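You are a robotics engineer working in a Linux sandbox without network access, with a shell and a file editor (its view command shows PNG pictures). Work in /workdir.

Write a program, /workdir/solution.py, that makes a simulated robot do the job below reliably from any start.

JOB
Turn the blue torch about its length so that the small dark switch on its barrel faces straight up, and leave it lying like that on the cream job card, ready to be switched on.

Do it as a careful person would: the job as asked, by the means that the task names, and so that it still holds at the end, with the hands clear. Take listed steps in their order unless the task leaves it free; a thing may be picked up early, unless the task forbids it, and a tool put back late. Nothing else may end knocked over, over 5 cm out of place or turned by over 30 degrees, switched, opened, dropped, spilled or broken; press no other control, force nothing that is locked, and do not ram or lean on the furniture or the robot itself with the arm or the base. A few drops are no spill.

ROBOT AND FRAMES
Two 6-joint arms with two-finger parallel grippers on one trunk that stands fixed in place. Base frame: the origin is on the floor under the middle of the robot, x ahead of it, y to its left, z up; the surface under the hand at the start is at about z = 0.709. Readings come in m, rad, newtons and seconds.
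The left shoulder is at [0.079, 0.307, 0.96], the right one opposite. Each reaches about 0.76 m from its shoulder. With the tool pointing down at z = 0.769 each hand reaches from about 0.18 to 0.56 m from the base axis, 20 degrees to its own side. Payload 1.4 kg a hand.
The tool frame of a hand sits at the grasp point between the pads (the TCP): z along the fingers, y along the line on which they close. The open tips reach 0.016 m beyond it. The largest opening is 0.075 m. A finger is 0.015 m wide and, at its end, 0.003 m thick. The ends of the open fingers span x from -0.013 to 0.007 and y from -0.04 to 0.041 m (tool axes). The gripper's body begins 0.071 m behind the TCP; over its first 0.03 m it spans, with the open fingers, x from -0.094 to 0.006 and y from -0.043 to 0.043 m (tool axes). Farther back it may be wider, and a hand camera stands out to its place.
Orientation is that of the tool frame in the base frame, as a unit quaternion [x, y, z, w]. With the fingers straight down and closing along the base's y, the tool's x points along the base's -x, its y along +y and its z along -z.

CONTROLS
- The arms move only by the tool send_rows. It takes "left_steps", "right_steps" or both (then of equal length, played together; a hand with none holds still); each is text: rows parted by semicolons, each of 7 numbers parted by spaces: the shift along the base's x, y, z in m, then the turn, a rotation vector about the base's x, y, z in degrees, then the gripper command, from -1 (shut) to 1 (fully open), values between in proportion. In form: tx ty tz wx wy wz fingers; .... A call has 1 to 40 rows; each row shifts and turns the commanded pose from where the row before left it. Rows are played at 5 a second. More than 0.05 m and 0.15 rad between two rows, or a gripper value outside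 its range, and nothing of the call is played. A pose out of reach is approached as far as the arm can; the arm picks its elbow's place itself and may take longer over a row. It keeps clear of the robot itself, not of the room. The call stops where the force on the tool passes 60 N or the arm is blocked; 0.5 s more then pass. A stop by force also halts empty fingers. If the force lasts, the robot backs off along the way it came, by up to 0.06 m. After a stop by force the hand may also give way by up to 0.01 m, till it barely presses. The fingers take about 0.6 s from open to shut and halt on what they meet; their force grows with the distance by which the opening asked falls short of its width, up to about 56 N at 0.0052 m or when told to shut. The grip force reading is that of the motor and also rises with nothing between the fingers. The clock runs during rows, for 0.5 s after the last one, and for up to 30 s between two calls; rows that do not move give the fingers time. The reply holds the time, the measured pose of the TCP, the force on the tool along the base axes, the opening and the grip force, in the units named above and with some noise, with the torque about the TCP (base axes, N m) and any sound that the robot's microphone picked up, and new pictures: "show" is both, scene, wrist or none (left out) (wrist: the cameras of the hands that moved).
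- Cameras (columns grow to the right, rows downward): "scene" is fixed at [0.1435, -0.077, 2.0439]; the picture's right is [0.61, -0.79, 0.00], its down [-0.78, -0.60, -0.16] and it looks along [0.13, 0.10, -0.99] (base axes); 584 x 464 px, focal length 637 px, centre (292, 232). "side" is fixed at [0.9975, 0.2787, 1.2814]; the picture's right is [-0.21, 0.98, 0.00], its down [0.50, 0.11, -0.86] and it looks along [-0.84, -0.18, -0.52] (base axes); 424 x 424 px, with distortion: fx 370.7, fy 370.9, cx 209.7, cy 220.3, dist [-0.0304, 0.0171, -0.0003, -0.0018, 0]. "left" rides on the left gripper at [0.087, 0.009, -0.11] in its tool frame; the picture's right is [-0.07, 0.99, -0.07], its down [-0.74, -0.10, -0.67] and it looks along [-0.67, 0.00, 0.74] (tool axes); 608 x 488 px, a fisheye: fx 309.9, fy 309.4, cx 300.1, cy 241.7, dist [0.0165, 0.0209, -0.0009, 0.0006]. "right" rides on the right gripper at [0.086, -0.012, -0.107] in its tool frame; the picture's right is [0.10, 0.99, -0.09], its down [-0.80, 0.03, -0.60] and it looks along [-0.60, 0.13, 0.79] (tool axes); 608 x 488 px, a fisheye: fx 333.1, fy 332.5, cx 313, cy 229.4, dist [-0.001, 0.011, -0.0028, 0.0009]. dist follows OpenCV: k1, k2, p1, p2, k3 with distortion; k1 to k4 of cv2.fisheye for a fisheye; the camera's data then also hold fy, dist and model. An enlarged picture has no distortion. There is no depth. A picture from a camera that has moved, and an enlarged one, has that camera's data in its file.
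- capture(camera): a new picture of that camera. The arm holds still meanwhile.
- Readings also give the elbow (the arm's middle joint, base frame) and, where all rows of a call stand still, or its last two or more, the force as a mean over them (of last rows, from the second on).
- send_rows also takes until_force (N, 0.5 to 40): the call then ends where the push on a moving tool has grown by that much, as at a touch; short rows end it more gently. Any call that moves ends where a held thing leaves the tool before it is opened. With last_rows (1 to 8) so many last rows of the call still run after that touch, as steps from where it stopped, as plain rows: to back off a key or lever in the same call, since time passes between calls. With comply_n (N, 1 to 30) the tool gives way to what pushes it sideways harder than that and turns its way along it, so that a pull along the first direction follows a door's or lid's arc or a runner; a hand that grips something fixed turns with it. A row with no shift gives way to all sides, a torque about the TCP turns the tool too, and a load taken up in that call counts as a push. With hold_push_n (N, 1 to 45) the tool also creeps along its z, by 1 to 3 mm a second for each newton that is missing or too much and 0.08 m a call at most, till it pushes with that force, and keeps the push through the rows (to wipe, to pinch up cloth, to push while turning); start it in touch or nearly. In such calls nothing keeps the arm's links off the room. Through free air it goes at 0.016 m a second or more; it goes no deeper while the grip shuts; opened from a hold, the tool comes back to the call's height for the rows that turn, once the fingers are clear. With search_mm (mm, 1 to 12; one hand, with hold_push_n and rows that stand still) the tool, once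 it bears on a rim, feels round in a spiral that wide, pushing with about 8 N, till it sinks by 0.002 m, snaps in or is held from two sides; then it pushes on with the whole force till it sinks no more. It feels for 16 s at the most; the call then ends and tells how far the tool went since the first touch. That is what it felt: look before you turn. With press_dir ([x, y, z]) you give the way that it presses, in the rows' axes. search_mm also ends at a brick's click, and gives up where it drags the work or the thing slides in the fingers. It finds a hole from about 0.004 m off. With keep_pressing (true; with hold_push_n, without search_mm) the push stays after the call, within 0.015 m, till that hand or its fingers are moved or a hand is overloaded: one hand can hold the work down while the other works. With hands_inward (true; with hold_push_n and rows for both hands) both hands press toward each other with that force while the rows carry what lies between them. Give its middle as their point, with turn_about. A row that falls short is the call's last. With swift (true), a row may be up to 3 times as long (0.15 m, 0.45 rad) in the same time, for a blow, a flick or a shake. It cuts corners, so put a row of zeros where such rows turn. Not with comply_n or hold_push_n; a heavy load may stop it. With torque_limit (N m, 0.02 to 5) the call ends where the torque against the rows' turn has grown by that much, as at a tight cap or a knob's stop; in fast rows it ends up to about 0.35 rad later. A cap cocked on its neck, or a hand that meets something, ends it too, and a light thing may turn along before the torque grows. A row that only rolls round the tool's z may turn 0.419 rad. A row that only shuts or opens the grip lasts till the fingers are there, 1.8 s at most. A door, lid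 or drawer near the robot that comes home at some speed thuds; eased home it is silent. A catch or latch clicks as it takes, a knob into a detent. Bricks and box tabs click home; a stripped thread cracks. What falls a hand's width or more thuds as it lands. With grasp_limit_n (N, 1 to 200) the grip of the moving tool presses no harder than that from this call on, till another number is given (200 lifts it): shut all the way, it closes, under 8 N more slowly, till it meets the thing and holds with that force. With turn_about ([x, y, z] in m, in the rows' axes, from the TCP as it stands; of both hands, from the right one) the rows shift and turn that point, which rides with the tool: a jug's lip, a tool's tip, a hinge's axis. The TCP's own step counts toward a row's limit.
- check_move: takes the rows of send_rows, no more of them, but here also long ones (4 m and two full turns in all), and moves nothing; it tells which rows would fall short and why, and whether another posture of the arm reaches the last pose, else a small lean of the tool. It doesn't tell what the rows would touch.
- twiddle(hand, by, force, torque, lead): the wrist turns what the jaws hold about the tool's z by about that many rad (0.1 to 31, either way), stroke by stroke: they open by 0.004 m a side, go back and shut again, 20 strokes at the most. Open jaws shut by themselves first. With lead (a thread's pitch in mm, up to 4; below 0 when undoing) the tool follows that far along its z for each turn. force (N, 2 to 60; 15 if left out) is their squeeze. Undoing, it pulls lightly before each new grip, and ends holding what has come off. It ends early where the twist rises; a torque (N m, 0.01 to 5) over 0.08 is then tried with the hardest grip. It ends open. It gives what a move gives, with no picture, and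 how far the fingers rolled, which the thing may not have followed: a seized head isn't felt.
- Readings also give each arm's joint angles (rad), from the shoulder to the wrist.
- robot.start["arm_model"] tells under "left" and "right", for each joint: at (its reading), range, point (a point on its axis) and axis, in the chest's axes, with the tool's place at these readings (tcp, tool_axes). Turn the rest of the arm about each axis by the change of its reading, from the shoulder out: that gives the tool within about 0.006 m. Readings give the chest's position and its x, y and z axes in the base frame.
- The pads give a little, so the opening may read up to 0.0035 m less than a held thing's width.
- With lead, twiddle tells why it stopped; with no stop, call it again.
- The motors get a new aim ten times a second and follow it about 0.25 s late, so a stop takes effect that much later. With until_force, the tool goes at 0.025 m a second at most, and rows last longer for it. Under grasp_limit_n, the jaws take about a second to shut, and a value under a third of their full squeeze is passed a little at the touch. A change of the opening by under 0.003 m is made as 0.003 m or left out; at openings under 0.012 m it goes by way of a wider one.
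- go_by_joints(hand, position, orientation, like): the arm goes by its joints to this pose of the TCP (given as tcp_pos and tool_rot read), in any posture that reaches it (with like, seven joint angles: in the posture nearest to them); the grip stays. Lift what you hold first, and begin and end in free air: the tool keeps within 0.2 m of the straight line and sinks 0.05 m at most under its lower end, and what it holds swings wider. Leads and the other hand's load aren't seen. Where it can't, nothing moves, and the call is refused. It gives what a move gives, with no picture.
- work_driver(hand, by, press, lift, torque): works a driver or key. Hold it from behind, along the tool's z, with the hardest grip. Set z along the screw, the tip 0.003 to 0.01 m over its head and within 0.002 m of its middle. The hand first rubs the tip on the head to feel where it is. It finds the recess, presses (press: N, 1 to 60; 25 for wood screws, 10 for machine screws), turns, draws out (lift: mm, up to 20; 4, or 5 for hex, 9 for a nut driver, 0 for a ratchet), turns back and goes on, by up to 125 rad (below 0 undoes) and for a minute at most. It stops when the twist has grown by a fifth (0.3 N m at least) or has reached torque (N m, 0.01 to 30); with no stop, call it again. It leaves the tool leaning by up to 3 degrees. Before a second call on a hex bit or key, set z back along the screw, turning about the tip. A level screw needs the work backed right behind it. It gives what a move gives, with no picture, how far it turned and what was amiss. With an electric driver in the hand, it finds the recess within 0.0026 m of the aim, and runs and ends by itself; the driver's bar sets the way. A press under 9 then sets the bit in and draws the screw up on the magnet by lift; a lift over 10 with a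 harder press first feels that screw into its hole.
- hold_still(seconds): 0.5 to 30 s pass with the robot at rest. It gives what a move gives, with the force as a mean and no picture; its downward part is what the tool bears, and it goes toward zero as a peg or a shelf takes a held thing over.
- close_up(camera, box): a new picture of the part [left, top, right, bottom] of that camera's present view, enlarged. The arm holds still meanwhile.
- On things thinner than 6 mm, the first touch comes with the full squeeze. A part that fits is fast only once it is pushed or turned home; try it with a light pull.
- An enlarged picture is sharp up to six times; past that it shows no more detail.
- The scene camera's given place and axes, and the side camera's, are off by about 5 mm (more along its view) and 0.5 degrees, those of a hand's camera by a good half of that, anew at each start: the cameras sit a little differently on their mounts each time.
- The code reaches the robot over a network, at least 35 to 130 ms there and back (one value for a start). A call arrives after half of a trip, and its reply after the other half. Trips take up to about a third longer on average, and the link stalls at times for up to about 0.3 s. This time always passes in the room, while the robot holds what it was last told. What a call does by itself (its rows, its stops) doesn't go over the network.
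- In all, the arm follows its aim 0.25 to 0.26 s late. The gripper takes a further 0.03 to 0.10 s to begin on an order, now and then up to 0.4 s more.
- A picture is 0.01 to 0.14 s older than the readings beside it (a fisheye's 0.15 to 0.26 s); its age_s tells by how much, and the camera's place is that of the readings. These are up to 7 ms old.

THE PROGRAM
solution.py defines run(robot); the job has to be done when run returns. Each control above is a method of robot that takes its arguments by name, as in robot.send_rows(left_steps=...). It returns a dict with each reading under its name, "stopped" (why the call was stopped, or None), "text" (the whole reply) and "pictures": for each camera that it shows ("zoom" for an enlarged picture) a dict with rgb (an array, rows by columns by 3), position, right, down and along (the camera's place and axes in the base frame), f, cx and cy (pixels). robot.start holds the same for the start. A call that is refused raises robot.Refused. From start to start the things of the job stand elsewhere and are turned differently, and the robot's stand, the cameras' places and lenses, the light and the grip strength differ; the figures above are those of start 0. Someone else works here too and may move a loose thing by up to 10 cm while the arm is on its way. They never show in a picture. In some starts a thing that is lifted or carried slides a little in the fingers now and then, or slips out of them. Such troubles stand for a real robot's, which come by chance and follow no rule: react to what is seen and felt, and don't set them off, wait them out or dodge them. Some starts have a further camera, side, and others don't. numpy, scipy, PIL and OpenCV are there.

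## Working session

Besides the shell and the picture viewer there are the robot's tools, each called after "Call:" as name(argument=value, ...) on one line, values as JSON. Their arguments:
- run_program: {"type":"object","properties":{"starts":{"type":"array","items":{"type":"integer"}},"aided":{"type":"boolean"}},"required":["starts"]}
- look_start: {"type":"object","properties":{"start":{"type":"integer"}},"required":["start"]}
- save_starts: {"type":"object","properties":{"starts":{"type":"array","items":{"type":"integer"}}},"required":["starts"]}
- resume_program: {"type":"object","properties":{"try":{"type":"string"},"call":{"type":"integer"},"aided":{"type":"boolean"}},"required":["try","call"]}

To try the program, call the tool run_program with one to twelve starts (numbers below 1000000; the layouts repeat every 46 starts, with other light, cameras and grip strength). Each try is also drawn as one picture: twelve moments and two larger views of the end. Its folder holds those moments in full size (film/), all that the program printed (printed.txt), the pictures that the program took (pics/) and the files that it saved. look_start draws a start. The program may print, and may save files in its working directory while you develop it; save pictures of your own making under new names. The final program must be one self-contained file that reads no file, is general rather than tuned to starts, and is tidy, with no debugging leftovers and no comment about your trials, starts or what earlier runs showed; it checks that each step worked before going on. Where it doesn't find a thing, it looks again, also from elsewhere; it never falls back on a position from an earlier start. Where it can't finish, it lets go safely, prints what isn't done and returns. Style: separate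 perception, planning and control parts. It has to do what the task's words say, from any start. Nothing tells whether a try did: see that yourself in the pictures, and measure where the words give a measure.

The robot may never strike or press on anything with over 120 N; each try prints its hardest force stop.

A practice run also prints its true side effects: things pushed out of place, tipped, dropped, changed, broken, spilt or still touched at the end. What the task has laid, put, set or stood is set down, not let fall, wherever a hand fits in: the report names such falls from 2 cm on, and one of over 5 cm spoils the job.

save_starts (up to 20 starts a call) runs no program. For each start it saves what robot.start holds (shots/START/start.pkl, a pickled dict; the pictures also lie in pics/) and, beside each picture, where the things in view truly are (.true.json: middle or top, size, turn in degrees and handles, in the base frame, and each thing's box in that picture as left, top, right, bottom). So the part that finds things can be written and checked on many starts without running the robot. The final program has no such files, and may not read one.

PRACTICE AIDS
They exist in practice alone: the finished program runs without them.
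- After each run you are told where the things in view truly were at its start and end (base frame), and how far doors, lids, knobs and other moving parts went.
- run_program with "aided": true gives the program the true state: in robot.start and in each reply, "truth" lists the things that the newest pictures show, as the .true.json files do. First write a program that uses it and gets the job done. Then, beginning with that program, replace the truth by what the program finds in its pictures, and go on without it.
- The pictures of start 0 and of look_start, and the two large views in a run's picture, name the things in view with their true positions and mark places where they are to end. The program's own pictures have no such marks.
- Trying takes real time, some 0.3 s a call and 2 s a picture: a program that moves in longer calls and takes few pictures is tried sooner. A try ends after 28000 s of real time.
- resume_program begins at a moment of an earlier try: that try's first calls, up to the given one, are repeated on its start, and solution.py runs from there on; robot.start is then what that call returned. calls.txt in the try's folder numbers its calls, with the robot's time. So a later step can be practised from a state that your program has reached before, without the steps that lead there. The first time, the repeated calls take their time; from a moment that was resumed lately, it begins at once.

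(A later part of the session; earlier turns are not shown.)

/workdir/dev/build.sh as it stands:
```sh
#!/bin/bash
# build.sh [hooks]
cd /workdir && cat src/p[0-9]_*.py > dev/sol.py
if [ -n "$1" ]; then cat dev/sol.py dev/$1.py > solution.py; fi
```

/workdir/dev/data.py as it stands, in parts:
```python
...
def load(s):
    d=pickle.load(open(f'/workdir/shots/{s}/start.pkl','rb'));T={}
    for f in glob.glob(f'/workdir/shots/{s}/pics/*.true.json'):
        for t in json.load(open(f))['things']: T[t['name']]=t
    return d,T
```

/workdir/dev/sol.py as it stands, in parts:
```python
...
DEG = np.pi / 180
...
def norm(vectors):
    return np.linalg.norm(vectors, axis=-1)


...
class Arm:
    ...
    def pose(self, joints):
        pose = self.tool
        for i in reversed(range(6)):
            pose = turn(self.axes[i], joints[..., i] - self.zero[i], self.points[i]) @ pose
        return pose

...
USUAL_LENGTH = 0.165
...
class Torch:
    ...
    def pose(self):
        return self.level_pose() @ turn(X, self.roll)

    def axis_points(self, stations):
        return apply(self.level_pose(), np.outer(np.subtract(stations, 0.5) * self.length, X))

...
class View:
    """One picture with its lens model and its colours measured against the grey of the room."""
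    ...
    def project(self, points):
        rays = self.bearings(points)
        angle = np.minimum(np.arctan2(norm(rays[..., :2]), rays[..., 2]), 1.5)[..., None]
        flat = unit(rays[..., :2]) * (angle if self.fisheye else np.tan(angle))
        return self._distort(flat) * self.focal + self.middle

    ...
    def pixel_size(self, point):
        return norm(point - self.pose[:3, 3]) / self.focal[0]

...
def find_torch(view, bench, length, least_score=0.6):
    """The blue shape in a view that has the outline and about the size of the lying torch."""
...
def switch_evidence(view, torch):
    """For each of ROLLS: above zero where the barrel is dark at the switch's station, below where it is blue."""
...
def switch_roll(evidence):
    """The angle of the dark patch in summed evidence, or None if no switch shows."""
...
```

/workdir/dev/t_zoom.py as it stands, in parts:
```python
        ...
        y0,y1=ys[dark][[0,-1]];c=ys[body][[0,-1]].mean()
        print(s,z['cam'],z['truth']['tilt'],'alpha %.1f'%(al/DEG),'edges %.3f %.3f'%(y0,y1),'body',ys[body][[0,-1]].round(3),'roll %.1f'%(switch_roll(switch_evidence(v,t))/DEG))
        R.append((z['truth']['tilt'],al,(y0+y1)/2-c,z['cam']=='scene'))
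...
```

Call:
run_program(starts=[36,37,38,39,40,41,42,43,44,45])

```text
start 36: the program ran to its end; ended at 196 s after 123 calls; force stops 0; side effects: none; picture: runs/038_start36/film.png
truly, at the start (base frame, m): torch middle [0.399, 0.043, 0.712], turned 178.0 degrees; job card middle [0.36, -0.177, 0.686], turned 38.0 degrees; shaft blank middle [0.56, -0.25, 0.847], turned 173.0 degrees; shaft blank middle [0.572, -0.238, 0.853], turned 171.0 degrees; shaft blank middle [0.574, -0.271, 0.847], turned -16.0 degrees; shaft blank middle [0.584, -0.278, 0.86], turned -8.0 degrees; shaft blank middle [0.58, -0.28, 0.853], turned -12.0 degrees; shaft blank middle [0.592, -0.268, 0.857], turned -6.0 degrees; shaft blank middle [0.613, -0.239, 0.859], turned 177.0 degrees; steel shaft stand middle [0.475, 0.484, 0.706], turned -157.0 degrees; shaft blank middle [0.616, -0.272, 0.85], turned -16.0 degrees; shaft blank middle [0.622, -0.309, 0.853], turned -18.0 degrees; shaft blank middle [0.634, -0.2, 0.847], turned 81.0 degrees; driving dog middle [0.361, -0.399, 0.692], turned 153.0 degrees; shaft blank middle [0.651, -0.281, 0.848], turned -16.0 degrees; dog thumb screw middle [0.392, -0.415, 0.692], turned to 0.0 degrees (shut 0.0, open 810.0)
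truly, at the end (base frame, m): torch middle [0.349, -0.161, 0.709], turned 175.0 degrees; job card middle [0.365, -0.179, 0.686], turned 37.0 degrees; driving dog middle [0.361, -0.399, 0.692], turned 153.0 degrees; dog thumb screw middle [0.392, -0.415, 0.692], turned to 0.0 degrees (shut 0.0, open 810.0); shaft blank middle [0.56, -0.25, 0.847], turned 173.0 degrees; shaft blank middle [0.574, -0.271, 0.847], turned -16.0 degrees; shaft blank middle [0.58, -0.28, 0.853], turned -12.0 degrees; shaft blank middle [0.584, -0.278, 0.86], turned -8.0 degrees; shaft blank middle [0.416, -0.523, 0.69], turned -177.0 degrees; shaft blank middle [0.572, -0.238, 0.853], turned 171.0 degrees; steel shaft stand middle [0.475, 0.484, 0.706], turned -157.0 degrees; shaft blank middle [0.592, -0.268, 0.857], turned -6.0 degrees; shaft blank middle [0.613, -0.239, 0.859], turned 177.0 degrees; shaft blank middle [0.649, -0.312, 0.847], turned -19.0 degrees; shaft blank middle [0.651, -0.329, 0.847], turned -17.0 degrees; red parts bin middle [0.558, 0.35, 0.71], turned -154.0 degrees
truly, parts that move: dog thumb screw turns from 0 (shut) to 810 (open) degrees: 0 at the start, 0 to 0 on the way, 0 at the end; dog screw stem slides from 0 (shut) to 3 (open) mm: -0 at the start, -0 to -0 on the way, -0 at the end; yellow gauge case lid turns from 0 (shut) to 110 (open) degrees: -0 at the start, -0 to -0 on the way, -0 at the end
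The torch lies on the card with its switch straight up.

start 37: the program ran to its end; ended at 200 s after 125 calls; force stops 0; side effects: none; picture: runs/038_start37/film.png
truly, at the start (base frame, m): torch middle [0.424, 0.144, 0.785], turned 172.0 degrees; job card middle [0.399, -0.147, 0.759], turned -29.0 degrees; steel shaft stand middle [0.523, 0.617, 0.779], turned 135.0 degrees; shaft blank middle [0.607, -0.192, 0.937], turned 177.0 degrees; dark green tray middle [0.447, 0.231, 0.774], turned 172.0 degrees; red parts bin middle [0.573, 0.465, 0.785], turned -163.0 degrees; shaft blank middle [0.62, -0.177, 0.944], turned 175.0 degrees; shaft blank middle [0.624, -0.214, 0.937], turned -11.0 degrees; shaft blank middle [0.419, 0.18, 0.767], turned -98.0 degrees; driving dog middle [0.5, -0.3, 0.765], turned -158.0 degrees; shaft blank middle [0.632, -0.224, 0.944], turned -8.0 degrees; shaft blank middle [0.636, -0.22, 0.952], turned -4.0 degrees; shaft blank middle [0.644, -0.209, 0.949], turned -2.0 degrees; dog thumb screw middle [0.536, -0.285, 0.765], turned to 0.0 degrees (shut 0.0, open 810.0); shaft blank middle [0.665, -0.175, 0.951], turned -179.0 degrees
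truly, at the end (base frame, m): torch middle [0.385, -0.171, 0.782], turned -166.0 degrees; job card middle [0.399, -0.146, 0.759], turned -29.0 degrees; shaft blank middle [0.482, -0.463, 0.763], turned -177.0 degrees; dark green tray middle [0.447, 0.231, 0.774], turned 172.0 degrees; shaft blank middle [0.419, 0.18, 0.768], turned -98.0 degrees; driving dog middle [0.5, -0.3, 0.765], turned -158.0 degrees; feed handwheel middle [0.176, -0.703, 0.861], turned to 0.0 degrees (shut -720.0, open 720.0); dog thumb screw middle [0.536, -0.285, 0.765], turned to 0.0 degrees (shut 0.0, open 810.0); infeed lever middle [0.321, -0.769, 0.973], turned to 0.0 degrees (shut 0.0, open 50.0); feed rate knob middle [0.24, -0.782, 0.969], turned to 0.0 degrees (shut 0.0, open 180.0); red parts bin middle [0.573, 0.465, 0.785], turned -163.0 degrees; shaft blank middle [0.607, -0.192, 0.937], turned 177.0 degrees; shaft blank middle [0.624, -0.214, 0.937], turned -11.0 degrees; shaft blank middle [0.632, -0.224, 0.944], turned -8.0 degrees; shaft blank middle [0.636, -0.22, 0.952], turned -4.0 degrees; shaft blank middle [0.62, -0.177, 0.944], turned 175.0 degrees
truly, parts that move: dog thumb screw turns from 0 (shut) to 810 (open) degrees: 0 at the start, 0 to 0 on the way, 0 at the end; feed handwheel turns from -720 (shut) to 720 (open) degrees: 0 at the start, 0 to 0 on the way, 0 at the end; infeed lever turns from 0 (shut) to 50 (open) degrees: 0 at the start, 0 to 0 on the way, 0 at the end; feed rate knob turns from 0 (shut) to 180 (open) degrees: 0 at the start, 0 to 0 on the way, 0 at the end; dog screw stem slides from -1 (shut) to 3 (open) mm: -0 at the start, -0 to -0 on the way, -0 at the end; yellow gauge case lid turns from 0 (shut) to 110 (open) degrees: -0 at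 the start, -0 to -0 on the way, -0 at the end
The torch lies on the card with its switch straight up.

start 38: the program ran to its end; ended at 463 s after 281 calls; force stops 0; side effects: none; picture: runs/038_start38/film.png
truly, at the start (base frame, m): torch middle [0.34, 0.15, 0.702], turned -173.0 degrees; job card middle [0.435, 0.024, 0.683], turned -116.0 degrees; dark green tray middle [0.349, 0.218, 0.697], turned -173.0 degrees; shaft blank middle [0.539, -0.178, 0.841], turned -174.0 degrees; shaft blank middle [0.549, -0.164, 0.847], turned -176.0 degrees; shaft blank middle [0.337, 0.169, 0.69], turned -86.0 degrees; shaft blank middle [0.557, -0.196, 0.841], turned -3.0 degrees; shaft blank middle [0.569, -0.2, 0.855], turned 5.0 degrees; shaft blank middle [0.574, -0.188, 0.852], turned 7.0 degrees; shaft blank middle [0.589, -0.156, 0.854], turned -171.0 degrees; shaft blank middle [0.587, -0.197, 0.847], turned 3.0 degrees; shaft blank middle [0.6, -0.114, 0.841], turned 93.0 degrees; shaft blank middle [0.577, -0.226, 0.848], turned -2.0 degrees; shaft blank middle [0.598, -0.187, 0.845], turned -3.0 degrees; shaft blank middle [0.589, -0.212, 0.841], turned -7.0 degrees; shaft blank middle [0.605, -0.206, 0.847], turned 2.0 degrees
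truly, at the end (base frame, m): torch middle [0.417, 0.033, 0.703], turned -158.0 degrees; job card middle [0.441, 0.021, 0.683], turned -115.0 degrees; steel shaft stand middle [0.358, 0.51, 0.701], turned -162.0 degrees; driving dog middle [0.418, -0.321, 0.688], turned -151.0 degrees; dark green tray middle [0.349, 0.218, 0.697], turned -173.0 degrees; red parts bin middle [0.461, 0.428, 0.707], turned -152.0 degrees; shaft blank middle [0.465, -0.434, 0.686], turned -169.0 degrees; shaft blank middle [0.539, -0.178, 0.841], turned -174.0 degrees; feed handwheel middle [0.225, -0.686, 0.773], turned to 0.0 degrees (shut -720.0, open 720.0); shaft blank middle [0.337, 0.169, 0.69], turned -86.0 degrees; infeed lever middle [0.362, -0.725, 0.873], turned to 0.0 degrees (shut 0.0, open 50.0); shaft blank middle [0.557, -0.196, 0.841], turned -3.0 degrees; shaft blank middle [0.577, -0.226, 0.848], turned -2.0 degrees; shaft blank middle [0.569, -0.2, 0.855], turned 5.0 degrees; feed rate knob middle [0.292, -0.747, 0.87], turned to 0.0 degrees (shut 0.0, open 180.0); shaft blank middle [0.549, -0.164, 0.847], turned -176.0 degrees
truly, parts that move: dog thumb screw turns from 0 (shut) to 810 (open) degrees: 0 at the start, 0 to 0 on the way, 0 at the end; feed handwheel turns from -720 (shut) to 720 (open) degrees: 0 at the start, 0 to 0 on the way, 0 at the end; infeed lever turns from 0 (shut) to 50 (open) degrees: 0 at the start, 0 to 0 on the way, 0 at the end; yellow gauge case lid turns from 0 (shut) to 110 (open) degrees: -0 at the start, -0 to -0 on the way, -0 at the end; feed rate knob turns from 0 (shut) to 180 (open) degrees: 0 at the start, 0 to 0 on the way, 0 at the end; dog screw stem slides from 0 (shut) to 3 (open) mm: -0 at the start, -0 to -0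 on the way, -0 at the end
Setback: the left arm stopped: stopped in row 6 (left hand): the held thing left the tool; the commanded pose is now the measured one.
Setback: the left arm stopped: it touched something.
Setback: the left arm stopped: it touched something.
Setback: the left arm stopped: stopped in row 4 (left hand): the held thing left the tool; the commanded pose is now the measured one.
The torch lies on the card with its switch straight up.

start 39: the program ran to its end; ended at 274 s after 215 calls; force stops 0; side effects: none; picture: runs/038_start39/film.png
truly, at the start (base frame, m): torch middle [0.395, 0.605, 0.812], turned -134.0 degrees; job card middle [0.552, 0.548, 0.783], turned -77.0 degrees; shaft blank middle [0.37, 0.628, 0.792], turned -44.0 degrees; dark green tray middle [0.345, 0.681, 0.799], turned -134.0 degrees
truly, at the end (base frame, m): torch middle [0.527, 0.543, 0.809], turned -119.0 degrees; job card middle [0.553, 0.55, 0.783], turned -76.0 degrees; shaft blank middle [0.37, 0.628, 0.792], turned -44.0 degrees; dark green tray middle [0.345, 0.681, 0.799], turned -134.0 degrees
truly, parts that move: dog thumb screw turns from 0 (shut) to 810 (open) degrees: 0 at the start, 0 to 0 on the way, 0 at the end; yellow gauge case lid turns from 0 (shut) to 110 (open) degrees: -0 at the start, -0 to -0 on the way, -0 at the end
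The torch lies on the card with its switch straight up.

start 40: the program ran to its end; ended at 285 s after 182 calls; force stops 0; side effects: none; picture: runs/038_start40/film.png
truly, at the start (base frame, m): torch middle [0.425, 0.073, 0.717], turned -171.0 degrees; job card middle [0.312, -0.149, 0.693], turned -31.0 degrees; steel shaft stand middle [0.45, 0.458, 0.71], turned -159.0 degrees; shaft blank middle [0.582, -0.234, 0.861], turned -178.0 degrees; shaft blank middle [0.589, -0.267, 0.855], turned -5.0 degrees; shaft blank middle [0.601, -0.271, 0.869], turned 3.0 degrees; shaft blank middle [0.598, -0.275, 0.861], turned -2.0 degrees; shaft blank middle [0.607, -0.26, 0.866], turned 5.0 degrees; shaft blank middle [0.623, -0.228, 0.868], turned -173.0 degrees; shaft blank middle [0.619, -0.27, 0.861], turned 1.0 degrees; shaft blank middle [0.609, -0.299, 0.862], turned -3.0 degrees; red parts bin middle [0.515, 0.352, 0.718], turned -172.0 degrees; shaft blank middle [0.636, -0.185, 0.855], turned 92.0 degrees; shaft blank middle [0.631, -0.26, 0.859], turned -5.0 degrees; shaft blank middle [0.638, -0.28, 0.861], turned 0.0 degrees; shaft blank middle [0.643, -0.273, 0.855], turned -12.0 degrees
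truly, at the end (base frame, m): torch middle [0.301, -0.17, 0.715], turned -167.0 degrees; job card middle [0.313, -0.148, 0.693], turned -31.0 degrees; steel shaft stand middle [0.45, 0.458, 0.71], turned -159.0 degrees; shaft blank middle [0.595, -0.297, 0.855], turned -5.0 degrees; shaft blank middle [0.589, -0.267, 0.855], turned -5.0 degrees; shaft blank middle [0.582, -0.234, 0.861], turned -178.0 degrees; shaft blank middle [0.598, -0.275, 0.861], turned -2.0 degrees; driving dog middle [0.487, -0.333, 0.699], turned 145.0 degrees; shaft blank middle [0.601, -0.271, 0.869], turned 3.0 degrees; shaft blank middle [0.609, -0.299, 0.862], turned -3.0 degrees; red parts bin middle [0.515, 0.352, 0.718], turned -172.0 degrees; shaft blank middle [0.607, -0.26, 0.866], turned 5.0 degrees; shaft blank middle [0.487, -0.507, 0.697], turned -171.0 degrees; shaft blank middle [0.619, -0.27, 0.861], turned 1.0 degrees; dark green tray middle [0.421, 0.152, 0.707], turned -172.0 degrees; shaft blank middle [0.638, -0.28, 0.861], turned 0.0 degrees
truly, parts that move: dog screw stem slides from 0 (shut) to 3 (open) mm: -0 at the start, -0 to -0 on the way, -0 at the end; dog thumb screw turns from 0 (shut) to 810 (open) degrees: 0 at the start, 0 to 0 on the way, 0 at the end; yellow gauge case lid turns from 0 (shut) to 110 (open) degrees: -0 at the start, -0 to -0 on the way, -0 at the end
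Setback: the right arm stopped: stopped in row 5 (right hand): the held thing left the tool; the commanded pose is now the measured one.
Setback: the right arm stopped: stopped in row 5 (right hand): the held thing left the tool; the commanded pose is now the measured one.
The torch lies on the card with its switch straight up.

start 41: the program ran to its end; ended at 438 s after 267 calls; force stops 0; side effects: none; picture: runs/038_start41/film.png
truly, at the start (base frame, m): torch middle [0.564, 0.088, 0.747], turned 175.0 degrees; job card middle [0.603, -0.069, 0.723], turned 168.0 degrees; shaft blank middle [0.566, 0.111, 0.731], turned -96.0 degrees; dark green tray middle [0.591, 0.16, 0.737], turned 174.0 degrees; driving dog middle [0.523, -0.391, 0.729], turned 148.0 degrees
truly, at the end (base frame, m): torch middle [0.6, -0.085, 0.747], turned -148.0 degrees; job card middle [0.603, -0.061, 0.723], turned 167.0 degrees; driving dog middle [0.523, -0.391, 0.729], turned 148.0 degrees; feed handwheel middle [0.221, -0.733, 0.819], turned to 0.0 degrees (shut -720.0, open 720.0); dog thumb screw middle [0.554, -0.411, 0.729], turned to 0.0 degrees (shut 0.0, open 810.0); shaft blank middle [0.528, -0.536, 0.727], turned 177.0 degrees; feed rate knob middle [0.274, -0.812, 0.92], turned to 0.0 degrees (shut 0.0, open 180.0); spark-out knob middle [0.116, -0.799, 0.924], turned to 0.0 degrees (shut 0.0, open 180.0); infeed lever middle [0.35, -0.807, 0.923], turned to 0.0 degrees (shut 0.0, open 50.0)
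truly, parts that move: feed handwheel turns from -720 (shut) to 720 (open) degrees: 0 at the start, 0 to 0 on the way, 0 at the end; spark-out knob turns from 0 (shut) to 180 (open) degrees: 0 at the start, 0 to 0 on the way, 0 at the end; dog thumb screw turns from 0 (shut) to 810 (open) degrees: 0 at the start, 0 to 0 on the way, 0 at the end; yellow gauge case lid turns from 0 (shut) to 110 (open) degrees: -0 at the start, -0 to -0 on the way, -0 at the end; feed rate knob turns from 0 (shut) to 180 (open) degrees: 0 at the start, 0 to 0 on the way, 0 at the end; infeed lever turns from 0 (shut) to 50 (open) degrees: 0 at the start, 0 to 0 on the way, 0 at the end
Setback: the left arm stopped: stopped in row 4 (left hand): the held thing left the tool; the commanded pose is now the measured one.
Setback: the left arm stopped: stopped in row 5 (left hand): the held thing left the tool; the commanded pose is now the measured one.
The torch lies on the card with its switch straight up.

start 42: the program ran to its end; ended at 465 s after 284 calls; force stops 0; side effects: none; picture: runs/038_start42/film.png
truly, at the start (base frame, m): torch middle [0.463, 0.121, 0.824], turned 175.0 degrees; job card middle [0.306, -0.089, 0.799], turned 3.0 degrees; shaft blank middle [0.647, -0.199, 0.985], turned 174.0 degrees; shaft blank middle [0.662, -0.185, 0.992], turned 171.0 degrees; driving dog middle [0.474, -0.39, 0.806], turned 172.0 degrees; shaft blank middle [0.663, -0.224, 0.985], turned -15.0 degrees; shaft blank middle [0.671, -0.234, 0.992], turned -12.0 degrees; dog thumb screw middle [0.514, -0.396, 0.806], turned to 0.0 degrees (shut 0.0, open 810.0); shaft blank middle [0.676, -0.231, 1.0], turned -8.0 degrees; shaft blank middle [0.685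, -0.22, 0.997], turned -6.0 degrees; dark green tray middle [0.541, 0.267, 0.814], turned 175.0 degrees; shaft blank middle [0.515, 0.212, 0.808], turned -95.0 degrees; shaft blank middle [0.709, -0.186, 0.999], turned 177.0 degrees; red parts bin middle [0.635, 0.434, 0.83], turned -179.0 degrees; steel shaft stand middle [0.627, 0.572, 0.822], turned 135.0 degrees; shaft blank middle [0.732, -0.141, 0.985], turned 81.0 degrees
truly, at the end (base frame, m): torch middle [0.318, -0.108, 0.826], turned -135.0 degrees; job card middle [0.304, -0.081, 0.799], turned 2.0 degrees; driving dog middle [0.474, -0.39, 0.806], turned 172.0 degrees; dog thumb screw middle [0.514, -0.396, 0.806], turned to 0.0 degrees (shut 0.0, open 810.0); shaft blank middle [0.527, -0.507, 0.804], turned -178.0 degrees; shaft blank middle [0.515, 0.212, 0.808], turned -95.0 degrees; dark green tray middle [0.541, 0.267, 0.814], turned 175.0 degrees; feed handwheel middle [0.206, -0.755, 0.905], turned to 0.0 degrees (shut -720.0, open 720.0); red parts bin middle [0.635, 0.434, 0.83], turned -179.0 degrees; shaft blank middle [0.647, -0.199, 0.985], turned 174.0 degrees; shaft blank middle [0.663, -0.224, 0.985], turned -15.0 degrees; shaft blank middle [0.671, -0.234, 0.992], turned -12.0 degrees; shaft blank middle [0.676, -0.231, 1.0], turned -8.0 degrees; shaft blank middle [0.662, -0.185, 0.992], turned 171.0 degrees
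truly, parts that move: dog thumb screw turns from 0 (shut) to 810 (open) degrees: 0 at the start, 0 to 0 on the way, 0 at the end; dog screw stem slides from -1 (shut) to 3 (open) mm: -0 at the start, -0 to -0 on the way, -0 at the end; yellow gauge case lid turns from 0 (shut) to 110 (open) degrees: -0 at the start, -0 to -0 on the way, -0 at the end; feed handwheel turns from -720 (shut) to 720 (open) degrees: 0 at the start, 0 to 0 on the way, 0 at the end
Setback: the torch was not seen where it had been.
Setback: the right arm stopped: stopped in row 6 (right hand): the held thing left the tool; the commanded pose is now the measured one.
Setback: the right arm stopped: stopped in row 5 (right hand): the held thing left the tool; the commanded pose is now the measured one.
Setback: the right arm stopped: stopped in row 5 (right hand): the held thing left the tool; the commanded pose is now the measured one.
Setback: the right arm stopped: stopped in row 5 (right hand): the held thing left the tool; the commanded pose is now the measured one.
The torch lies on the card with its switch straight up.

start 43: the program ran to its end; ended at 192 s after 113 calls; force stops 0; side effects: none; picture: runs/038_start43/film.png
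truly, at the start (base frame, m): torch middle [0.35, -0.015, 0.722], turned 169.0 degrees; job card middle [0.32, -0.137, 0.699], turned 32.0 degrees; shaft blank middle [0.352, 0.022, 0.706], turned -101.0 degrees; dark green tray middle [0.379, 0.068, 0.712], turned 169.0 degrees; shaft blank middle [0.521, -0.303, 0.867], turned 173.0 degrees; shaft blank middle [0.509, -0.316, 0.861], turned 175.0 degrees; shaft blank middle [0.524, -0.337, 0.861], turned -14.0 degrees; shaft blank middle [0.535, -0.343, 0.874], turned -6.0 degrees; shaft blank middle [0.542, -0.333, 0.871], turned -4.0 degrees; shaft blank middle [0.531, -0.346, 0.867], turned -11.0 degrees; shaft blank middle [0.563, -0.303, 0.873], turned 178.0 degrees; shaft blank middle [0.524, -0.367, 0.861], turned -14.0 degrees; shaft blank middle [0.553, -0.344, 0.867], turned -8.0 degrees; shaft blank middle [0.583, -0.263, 0.861], turned 83.0 degrees; red parts bin middle [0.53, 0.282, 0.723], turned 123.0 degrees; shaft blank middle [0.538, -0.371, 0.867], turned -12.0 degrees
truly, at the end (base frame, m): torch middle [0.306, -0.116, 0.72], turned 171.0 degrees; job card middle [0.321, -0.139, 0.699], turned 32.0 degrees; shaft blank middle [0.509, -0.316, 0.861], turned 175.0 degrees; shaft blank middle [0.524, -0.367, 0.861], turned -14.0 degrees; shaft blank middle [0.524, -0.337, 0.861], turned -14.0 degrees; shaft blank middle [0.521, -0.303, 0.867], turned 173.0 degrees; shaft blank middle [0.531, -0.346, 0.867], turned -11.0 degrees; shaft blank middle [0.535, -0.343, 0.874], turned -6.0 degrees; shaft blank middle [0.532, -0.386, 0.861], turned -16.0 degrees; shaft blank middle [0.538, -0.371, 0.867], turned -12.0 degrees; shaft blank middle [0.542, -0.333, 0.871], turned -4.0 degrees; shaft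 blank middle [0.548, -0.402, 0.861], turned -21.0 degrees; shaft blank middle [0.553, -0.344, 0.867], turned -8.0 degrees; driving dog middle [0.386, -0.432, 0.704], turned 140.0 degrees; shaft blank middle [0.569, -0.357, 0.866], turned -9.0 degrees; shaft blank middle [0.566, -0.336, 0.864], turned -14.0 degrees
truly, parts that move: dog thumb screw turns from 0 (shut) to 810 (open) degrees: 0 at the start, 0 to 0 on the way, 0 at the end; dog screw stem slides from 0 (shut) to 3 (open) mm: -0 at the start, -0 to -0 on the way, -0 at the end; yellow gauge case lid turns from 0 (shut) to 110 (open) degrees: -0 at the start, -0 to -0 on the way, -0 at the end
The torch lies on the card with its switch straight up.

start 44: the program ran to its end; ended at 245 s after 167 calls; force stops 0; side effects: none; picture: runs/038_start44/film.png
truly, at the start (base frame, m): torch middle [0.412, 0.072, 0.746], turned -175.0 degrees; job card middle [0.345, -0.075, 0.698], turned 164.0 degrees; shaft blank middle [0.574, -0.165, 0.859], turned -174.0 degrees; shaft blank middle [0.583, -0.151, 0.865], turned -176.0 degrees; shaft blank middle [0.408, 0.12, 0.705], turned -85.0 degrees; dark green tray middle [0.423, 0.171, 0.712], turned -175.0 degrees; shaft blank middle [0.592, -0.183, 0.859], turned -3.0 degrees; shaft blank middle [0.6, -0.19, 0.865], turned 0.0 degrees; shaft blank middle [0.604, -0.187, 0.873], turned 4.0 degrees; shaft blank middle [0.609, -0.176, 0.87], turned 6.0 degrees; shaft blank middle [0.612, -0.214, 0.866], turned -2.0 degrees; shaft blank middle [0.622, -0.185, 0.865], turned 3.0 degrees; shaft blank middle [0.624, -0.143, 0.871], turned -171.0 degrees; shaft blank middle [0.624, -0.2, 0.859], turned -7.0 degrees; shaft blank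 middle [0.636, -0.1, 0.859], turned 93.0 degrees; shaft blank middle [0.647, -0.209, 0.865], turned -6.0 degrees
truly, at the end (base frame, m): torch middle [0.35, -0.099, 0.718], turned -153.0 degrees; job card middle [0.346, -0.071, 0.698], turned 163.0 degrees; driving dog middle [0.478, -0.345, 0.703], turned 158.0 degrees; feed handwheel middle [0.29, -0.712, 0.79], turned to 0.0 degrees (shut -720.0, open 720.0); dog thumb screw middle [0.511, -0.358, 0.703], turned to 0.0 degrees (shut 0.0, open 810.0); steel shaft stand middle [0.502, 0.511, 0.716], turned -143.0 degrees; dark green tray middle [0.423, 0.171, 0.712], turned -175.0 degrees; red parts bin middle [0.542, 0.351, 0.721], turned 178.0 degrees; shaft blank middle [0.609, -0.229, 0.859], turned -5.0 degrees; shaft blank middle [0.574, -0.165, 0.859], turned -174.0 degrees; shaft blank middle [0.592, -0.183, 0.859], turned -3.0 degrees; shaft blank middle [0.612, -0.214, 0.866], turned -2.0 degrees; shaft blank middle [0.6, -0.19, 0.865], turned 0.0 degrees; shaft blank middle [0.539, -0.461, 0.702], turned -170.0 degrees; shaft blank middle [0.604, -0.187, 0.873], turned 4.0 degrees; feed rate knob middle [0.357, -0.775, 0.888], turned to 0.0 degrees (shut 0.0, open 180.0)
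truly, parts that move: feed handwheel turns from -720 (shut) to 720 (open) degrees: 0 at the start, 0 to 0 on the way, 0 at the end; dog thumb screw turns from 0 (shut) to 810 (open) degrees: 0 at the start, 0 to 0 on the way, 0 at the end; yellow gauge case lid turns from 0 (shut) to 110 (open) degrees: -0 at the start, -0 to -0 on the way, -0 at the end; feed rate knob turns from 0 (shut) to 180 (open) degrees: 0 at the start, 0 to 0 on the way, 0 at the end
The torch lies on the card with its switch straight up.

start 45: the program ran to its end; ended at 296 s after 193 calls; force stops 0; side effects: none; picture: runs/038_start45/film.png
truly, at the start (base frame, m): torch middle [0.386, 0.084, 0.722], turned 177.0 degrees; job card middle [0.338, -0.067, 0.675], turned 101.0 degrees; dark green tray middle [0.411, 0.185, 0.688], turned -180.0 degrees; shaft blank middle [0.531, -0.227, 0.833], turned 177.0 degrees; shaft blank middle [0.543, -0.214, 0.839], turned 175.0 degrees; shaft blank middle [0.393, 0.136, 0.682], turned -90.0 degrees; shaft blank middle [0.547, -0.247, 0.833], turned -12.0 degrees; shaft blank middle [0.557, -0.252, 0.847], turned -4.0 degrees; shaft blank middle [0.554, -0.255, 0.84], turned -8.0 degrees; shaft blank middle [0.564, -0.242, 0.844], turned -2.0 degrees; shaft blank middle [0.548, -0.276, 0.833], turned -12.0 degrees; shaft blank middle [0.583, -0.212, 0.846], turned -179.0 degrees; shaft blank middle [0.575, -0.253, 0.839], turned -6.0 degrees; shaft blank middle [0.562, -0.28, 0.84], turned -10.0 degrees; shaft blank middle [0.588, -0.244, 0.837], turned -12.0 degrees; shaft blank middle [0.601, -0.172, 0.833], turned 85.0 degrees
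truly, at the end (base frame, m): torch middle [0.364, -0.066, 0.697], turned -35.0 degrees; job card middle [0.341, -0.065, 0.675], turned 99.0 degrees; driving dog middle [0.377, -0.353, 0.68], turned 157.0 degrees; shaft blank middle [0.548, -0.276, 0.833], turned -12.0 degrees; shaft blank middle [0.531, -0.227, 0.833], turned 177.0 degrees; dog thumb screw middle [0.409, -0.367, 0.68], turned to 0.0 degrees (shut 0.0, open 810.0); shaft blank middle [0.562, -0.28, 0.84], turned -10.0 degrees; shaft blank middle [0.547, -0.247, 0.833], turned -12.0 degrees; shaft blank middle [0.554, -0.255, 0.84], turned -8.0 degrees; shaft blank middle [0.557, -0.252, 0.847], turned -4.0 degrees; shaft blank middle [0.543, -0.214, 0.839], turned 175.0 degrees; shaft blank middle [0.564, -0.242, 0.844], turned -2.0 degrees; shaft blank middle [0.42, -0.468, 0.679], turned -178.0 degrees; steel shaft stand middle [0.444, 0.485, 0.693], turned -165.0 degrees; shaft blank middle [0.575, -0.253, 0.839], turned -6.0 degrees; infeed lever middle [0.274, -0.74, 0.865], turned to 0.0 degrees (shut 0.0, open 50.0)
truly, parts that move: dog thumb screw turns from 0 (shut) to 810 (open) degrees: 0 at the start, 0 to 0 on the way, 0 at the end; yellow gauge case lid turns from 0 (shut) to 110 (open) degrees: -0 at the start, -0 to -0 on the way, -0 at the end; infeed lever turns from 0 (shut) to 50 (open) degrees: 0 at the start, 0 to 0 on the way, 0 at the end
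The torch lies on the card with its switch straight up.
```

```bash
cd /workdir; ls runs/038_start38 runs/038_start38/film; grep -n -i -E "leant|left the tool" runs/038_start38/calls.txt | cut -c1-300; sed -n 60,64p runs/038_start38/calls.txt | cut -c1-260; cd dev; cat > t_end.py <<'E'
import sys,glob,json,cv2
from sol import *
END={36:([0.349,-0.161,0.709],175),37:([0.385,-0.171,0.782],-166),38:([0.417,0.033,0.703],-158),39:([0.527,0.543,0.809],-119),40:([0.301,-0.17,0.715],-167),41:([0.6,-0.085,0.747],-148),42:([0.318,-0.108,0.826],-135),43:([0.306,-0.116,0.72],171),44:([0.35,-0.099,0.718],-153),45:([0.364,-0.066,0.697],-35)}
ims=[]
for s,(c,yaw) in END.items():
    F=sorted(glob.glob(f'/workdir/runs/038_start{s}/pics/*.png'),key=lambda f:int(f.split('/')[-1].split('_')[0]))
    f=F[-1];J=json.load(open(f[:-3]+'json'));im=cv2.imread(f);cam=f.split('_')[-1][:-4]
    V=View(cam,dict(J,rgb=im[...,::-1].copy()));c=np.array(c)
    t=find_torch(V,c[2]-.023,USUAL_LENGTH)
    L=USUAL_LENGTH*norm(V.pose[:3,3]-c)/norm(V.pose[:3,3]-t.centre);t=find_torch(V,c[2]-.023,L)
    print(s,f.split('/')[-1],'roll %.1f'%(switch_roll(switch_evidence(V,t))/DEG),'L %.3f'%L)
    p=V.project(t.centre);k=400/(0.25/V.pixel_size(c));M=np.array([[k,0,200-k*p[0]],[0,k,200-k*p[1]]])
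    o=cv2.warpAffine(im,M,(400,400),flags=cv2.INTER_CUBIC)
    for q in V.project(t.axis_points([.34,.37,.57,.6,.63])+Z*.096*L): cv2.circle(o,tuple((M@[*q,1]).round().astype(int)),1,(0,0,255),-1)
    cv2.putText(o,f'{s} {cam}',(5,20),0,.7,(0,255,255),2);ims.append(o)
while len(ims)%4: ims.append(ims[0]*0)
cv2.imwrite('d.png',np.vstack([np.hstack(ims[i:i+4]) for i in range(0,len(ims),4)]))
E
python t_end.py
```

```text
runs/038_start38:
calls.txt
film
film.png
pics
printed.txt
solution.py

runs/038_start38/film:
00_0s.png
01_15s.png
02_47s.png
03_84s.png
04_102s.png
05_128s.png
06_161s.png
07_202s.png
08_245s.png
09_337s.png
10_405s.png
11_463s.png
60 114.1 s send_rows
61 115.9 s send_rows
62 117.7 s send_rows
63 119.5 s send_rows
64 121.6 s send_rows
36 148_scene.png roll 5.2 L 0.161
37 151_scene.png roll -1.2 L 0.161
38 322_scene.png roll 4.9 L 0.144
39 244_scene.png roll 5.8 L 0.179
40 214_scene.png roll 0.8 L 0.150
41 306_scene.png roll -1.2 L 0.167
42 322_scene.png roll -0.6 L 0.186
43 136_scene.png roll 4.3 L 0.147
44 197_scene.png roll -3.6 L 0.143
45 226_scene.png roll -3.3 L 0.155
```

View /workdir/dev/d.png

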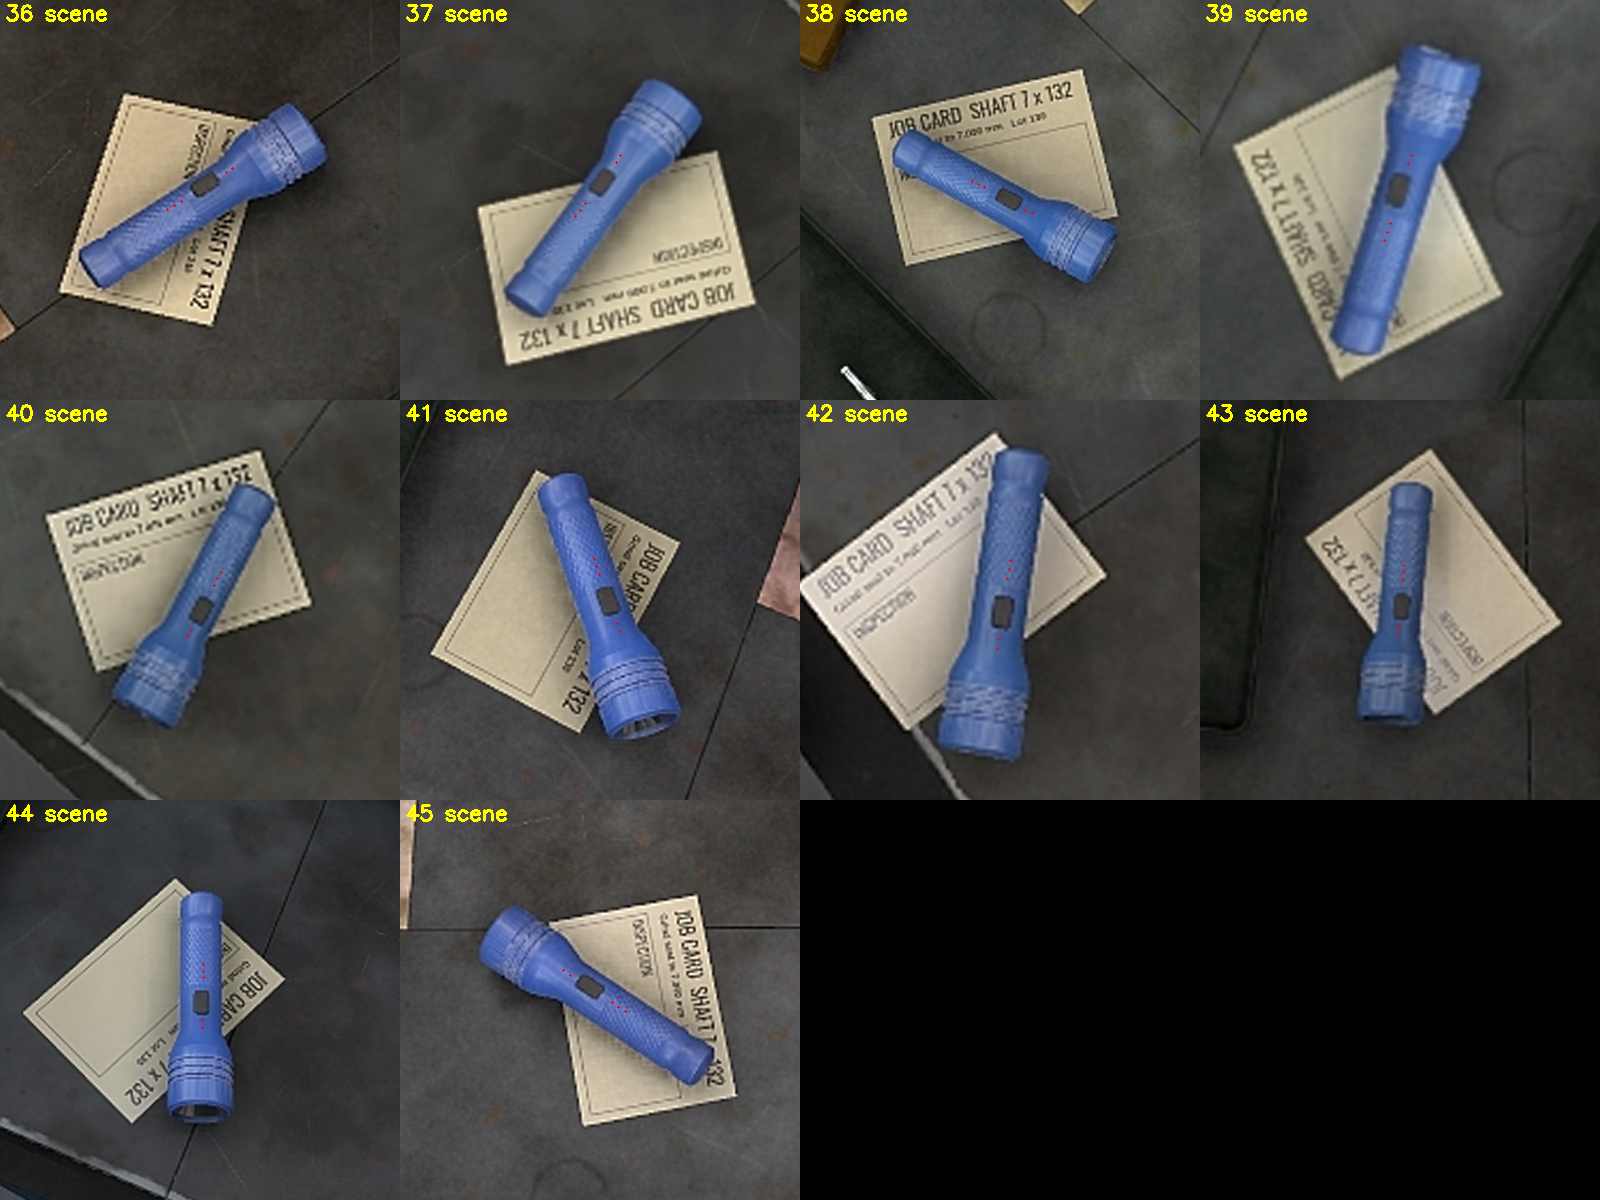

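View /workdir/runs/038_start38/film.png

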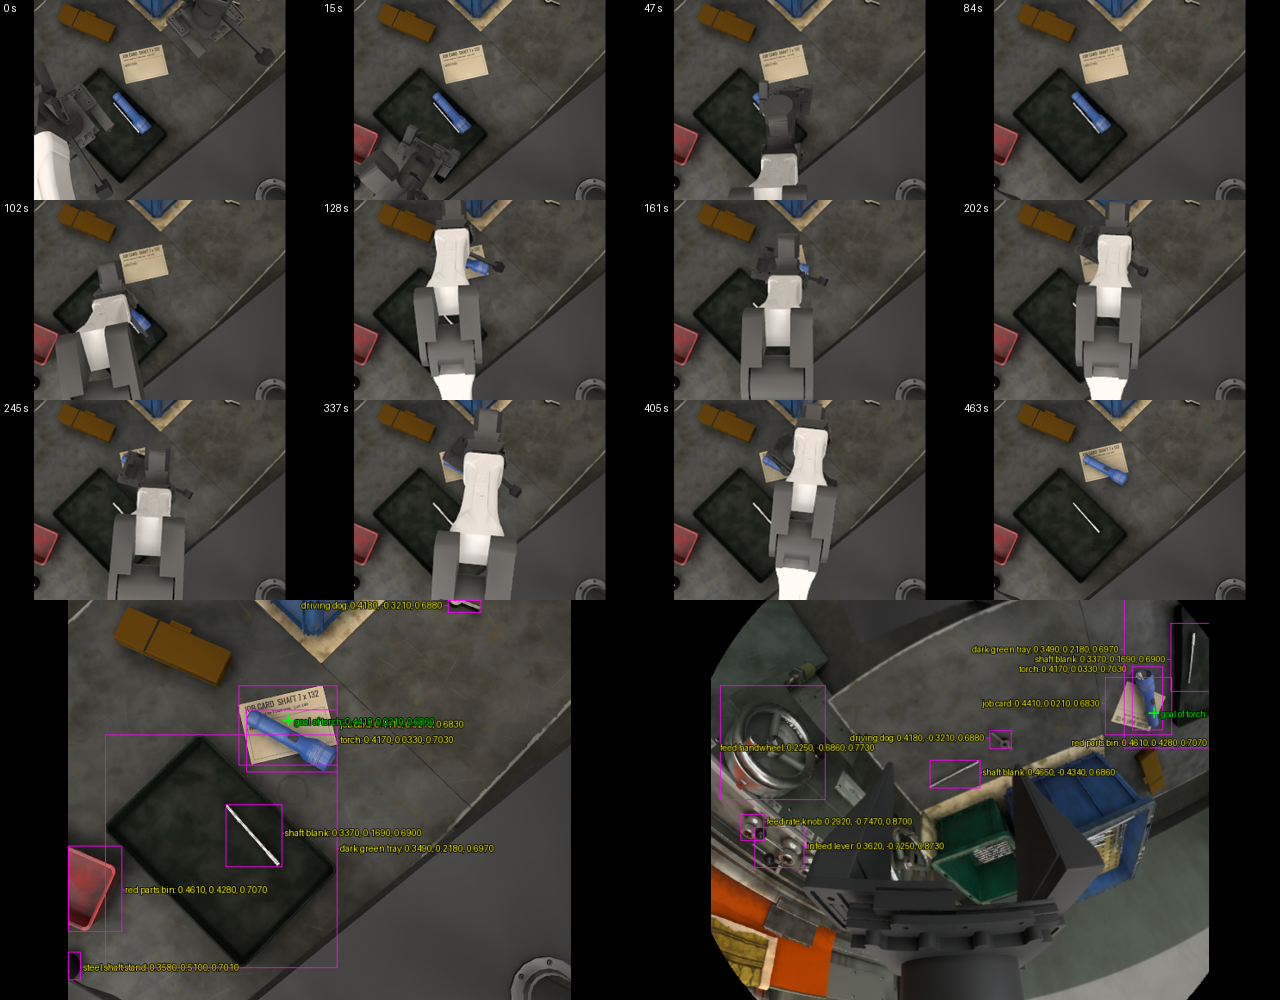

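```bash
cd /workdir; cp solution.py dev/solution_038.py; cp -r src dev/src_v9; dev/build.sh hooks; grep -h "leant" runs/*/printed.txt | cut -c1-260 | sort | uniq -c | sort -rn | head; grep -l "leant" runs/*/printed.txt
```

```text
      5    ! send_rows None ['the right forearm leant on something, up to 8 N']
      2    ! send_rows None ['the right forearm leant on something, up to 6 N']
      1    ! send_rows stopped in row 3 (right hand): the arm was blocked (forearm on something outside); the commanded pose is now the measured one ['the right forearm leant on something, up to 9 N', 'stops so far: 1', 'stopped in row 3 (right hand): the arm was bloc
      1    ! send_rows stopped in row 3 (right hand): the arm was blocked (forearm on something outside); the commanded pose is now the measured one ['the right forearm leant on something, up to 22 N', 'stops so far: 9', 'stopped in row 3 (right hand): the arm was blo
      1    ! send_rows stopped in row 3 (right hand): the arm was blocked (forearm on something outside); the commanded pose is now the measured one ['the right forearm leant on something, up to 21 N', 'stops so far: 8', 'stopped in row 3 (right hand): the arm was blo
      1    ! send_rows stopped in row 3 (right hand): the arm was blocked (forearm on something outside); the commanded pose is now the measured one ['the right forearm leant on something, up to 21 N', 'stops so far: 7', 'stopped in row 3 (right hand): the arm was blo
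      1    ! send_rows stopped in row 3 (right hand): the arm was blocked (forearm on something outside); the commanded pose is now the measured one ['the right forearm leant on something, up to 21 N', 'stops so far: 4', 'stopped in row 3 (right hand): the arm was blo
      1    ! send_rows stopped in row 3 (right hand): the arm was blocked (forearm on something outside); the commanded pose is now the measured one ['the right forearm leant on something, up to 21 N', 'stops so far: 3', 'stopped in row 3 (right hand): the arm was blo
      1    ! send_rows stopped in row 3 (right hand): the arm was blocked (forearm on something outside); the commanded pose is now the measured one ['the right forearm leant on something, up to 21 N', 'stops so far: 2', 'stopped in row 3 (right hand): the arm was blo
      1    ! send_rows stopped in row 3 (right hand): the arm was blocked (forearm on something outside); the commanded pose is now the measured one ['the right forearm leant on something, up to 21 N', 'stops so far: 1', 'stopped in row 3 (right hand): the arm was blo
runs/025_start11/printed.txt
runs/028_start25/printed.txt
runs/031_start72/printed.txt
```

Call:
run_program(starts=[38], aided=true)

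```text
start 38: the program ran to its end; ended at 346 s after 225 calls; force stops 0; side effects: none; picture: runs/039_start38/film.png
truly, at the start (base frame, m): torch middle [0.34, 0.15, 0.702], turned -173.0 degrees; job card middle [0.435, 0.024, 0.683], turned -116.0 degrees; dark green tray middle [0.349, 0.218, 0.697], turned -173.0 degrees; shaft blank middle [0.539, -0.178, 0.841], turned -174.0 degrees; shaft blank middle [0.549, -0.164, 0.847], turned -176.0 degrees; shaft blank middle [0.337, 0.169, 0.69], turned -86.0 degrees; shaft blank middle [0.557, -0.196, 0.841], turned -3.0 degrees; shaft blank middle [0.569, -0.2, 0.855], turned 5.0 degrees; shaft blank middle [0.574, -0.188, 0.852], turned 7.0 degrees; shaft blank middle [0.589, -0.156, 0.854], turned -171.0 degrees; shaft blank middle [0.587, -0.197, 0.847], turned 3.0 degrees; shaft blank middle [0.6, -0.114, 0.841], turned 93.0 degrees; shaft blank middle [0.577, -0.226, 0.848], turned -2.0 degrees; shaft blank middle [0.598, -0.187, 0.845], turned -3.0 degrees; shaft blank middle [0.589, -0.212, 0.841], turned -7.0 degrees; shaft blank middle [0.605, -0.206, 0.847], turned 2.0 degrees
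truly, at the end (base frame, m): torch middle [0.42, 0.041, 0.703], turned -158.0 degrees; job card middle [0.441, 0.023, 0.683], turned -114.0 degrees; steel shaft stand middle [0.358, 0.51, 0.701], turned -162.0 degrees; driving dog middle [0.418, -0.321, 0.688], turned -151.0 degrees; dark green tray middle [0.349, 0.218, 0.697], turned -173.0 degrees; red parts bin middle [0.461, 0.428, 0.707], turned -152.0 degrees; shaft blank middle [0.465, -0.434, 0.686], turned -169.0 degrees; shaft blank middle [0.539, -0.178, 0.841], turned -174.0 degrees; feed handwheel middle [0.225, -0.686, 0.773], turned to 0.0 degrees (shut -720.0, open 720.0); infeed lever middle [0.362, -0.725, 0.873], turned to 0.0 degrees (shut 0.0, open 50.0); shaft blank middle [0.337, 0.169, 0.69], turned -86.0 degrees; shaft blank middle [0.557, -0.196, 0.841], turned -3.0 degrees; shaft blank middle [0.577, -0.226, 0.848], turned -2.0 degrees; shaft blank middle [0.569, -0.2, 0.855], turned 5.0 degrees; feed rate knob middle [0.292, -0.747, 0.87], turned to 0.0 degrees (shut 0.0, open 180.0); shaft blank middle [0.549, -0.164, 0.847], turned -176.0 degrees
truly, parts that move: dog thumb screw turns from 0 (shut) to 810 (open) degrees: 0 at the start, 0 to 0 on the way, 0 at the end; yellow gauge case lid turns from 0 (shut) to 110 (open) degrees: -0 at the start, -0 to -0 on the way, -0 at the end; feed handwheel turns from -720 (shut) to 720 (open) degrees: 0 at the start, 0 to 0 on the way, 0 at the end; infeed lever turns from 0 (shut) to 50 (open) degrees: 0 at the start, 0 to 0 on the way, 0 at the end; feed rate knob turns from 0 (shut) to 180 (open) degrees: 0 at the start, 0 to 0 on the way, 0 at the end; dog screw stem slides from 0 (shut) to 3 (open) mm: -0 at the start, -0 to -0 on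 the way, -0 at the end
```

```bash
cd /workdir; (cd dev; python summ.py 039); grep -E "grasp|place|!|Setback" runs/039_start38/printed.txt | cut -c1-200; ls runs/038_start38/pics/*.png | xargs -n1 basename | tr '\n' ' '; awk '{print $1,$2,$4}' runs/038_start38/calls.txt | awk '{ if ($3!=p) printf "%s:%s@%s ", $1,substr($3,1,5),int($2); p=$3}' | cut -c700-3000
```

```text
38 l18:rest-91 l46/-18:rest-55 l46/-18:rest-17 l22/-18:(1>1) => ('scene', '3.3', '17') DONE
grasp left pitch 18 lean 0 flip False at 0.62 cost 50.3 open False
  place edge None way 0 cost 50.3 [0.432 0.021 0.693] yaw 32.6 pitch 3.0 roll -90.0 
grasp left pitch 46 lean -18 flip False at 0.62 cost 39.0 open True
  place edge None way 0 cost 38.1 [0.433 0.022 0.693] yaw 33.1 pitch 3.0 roll -54.0 
grasp left pitch 46 lean -18 flip False at 0.46 cost 26.9 open True
  place edge None way 0 cost 26.6 [0.434 0.022 0.693] yaw 32.0 pitch 3.0 roll -18.0 
grasp left pitch 22 lean -18 flip False at 0.46 cost 3.0 open True
  place edge 1 way 1 cost 3.1 [0.422 0.043 0.693] yaw 22.1 pitch 2.3 roll 1.2 
000_left.png 000_right.png 000_scene.png 000_side.png 004_scene.png 005_side.png 008_left.png 009_scene.png 012_left.png 015_left.png 017_left.png 020_left.png 023_left.png 026_left.png 030_left.png 033_left.png 050_scene.png 054_left.png 057_left.png 073_left.png 083_left.png 108_left.png 112_left.png 120_left.png 146_left.png 174_scene.png 177_left.png 181_left.png 196_left.png 207_left.png 220_left.png 223_left.png 227_left.png 242_left.png 250_left.png 258_scene.png 261_left.png 266_left.png 286_left.png 292_left.png 304_left.png 307_left.png 309_left.png 311_left.png 313_left.png 318_left.png 322_scene.png d_@279 187:captu@293 188:check@296 189:send_@301 190:captu@301 191:send_@303 193:captu@305 194:send_@306 207:captu@322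 208:check@322 209:send_@324 215:captu@332 216:send_@335 219:hold_@360 220:send_@365 221:captu@365 222:check@369 223:send_@375 224:captu@375 225:send_@377 229:captu@382 230:send_@383 248:captu@405 249:check@405 250:send_@408 253:captu@411 254:send_@413 265:captu@425 266:send_@427 267:captu@427 268:send_@428 269:captu@428 270:send_@429 271:captu@430 272:send_@431 273:captu@431 274:send_@432 278:captu@437 279:hold_@458 280:send_@463 281:captu@463 
```

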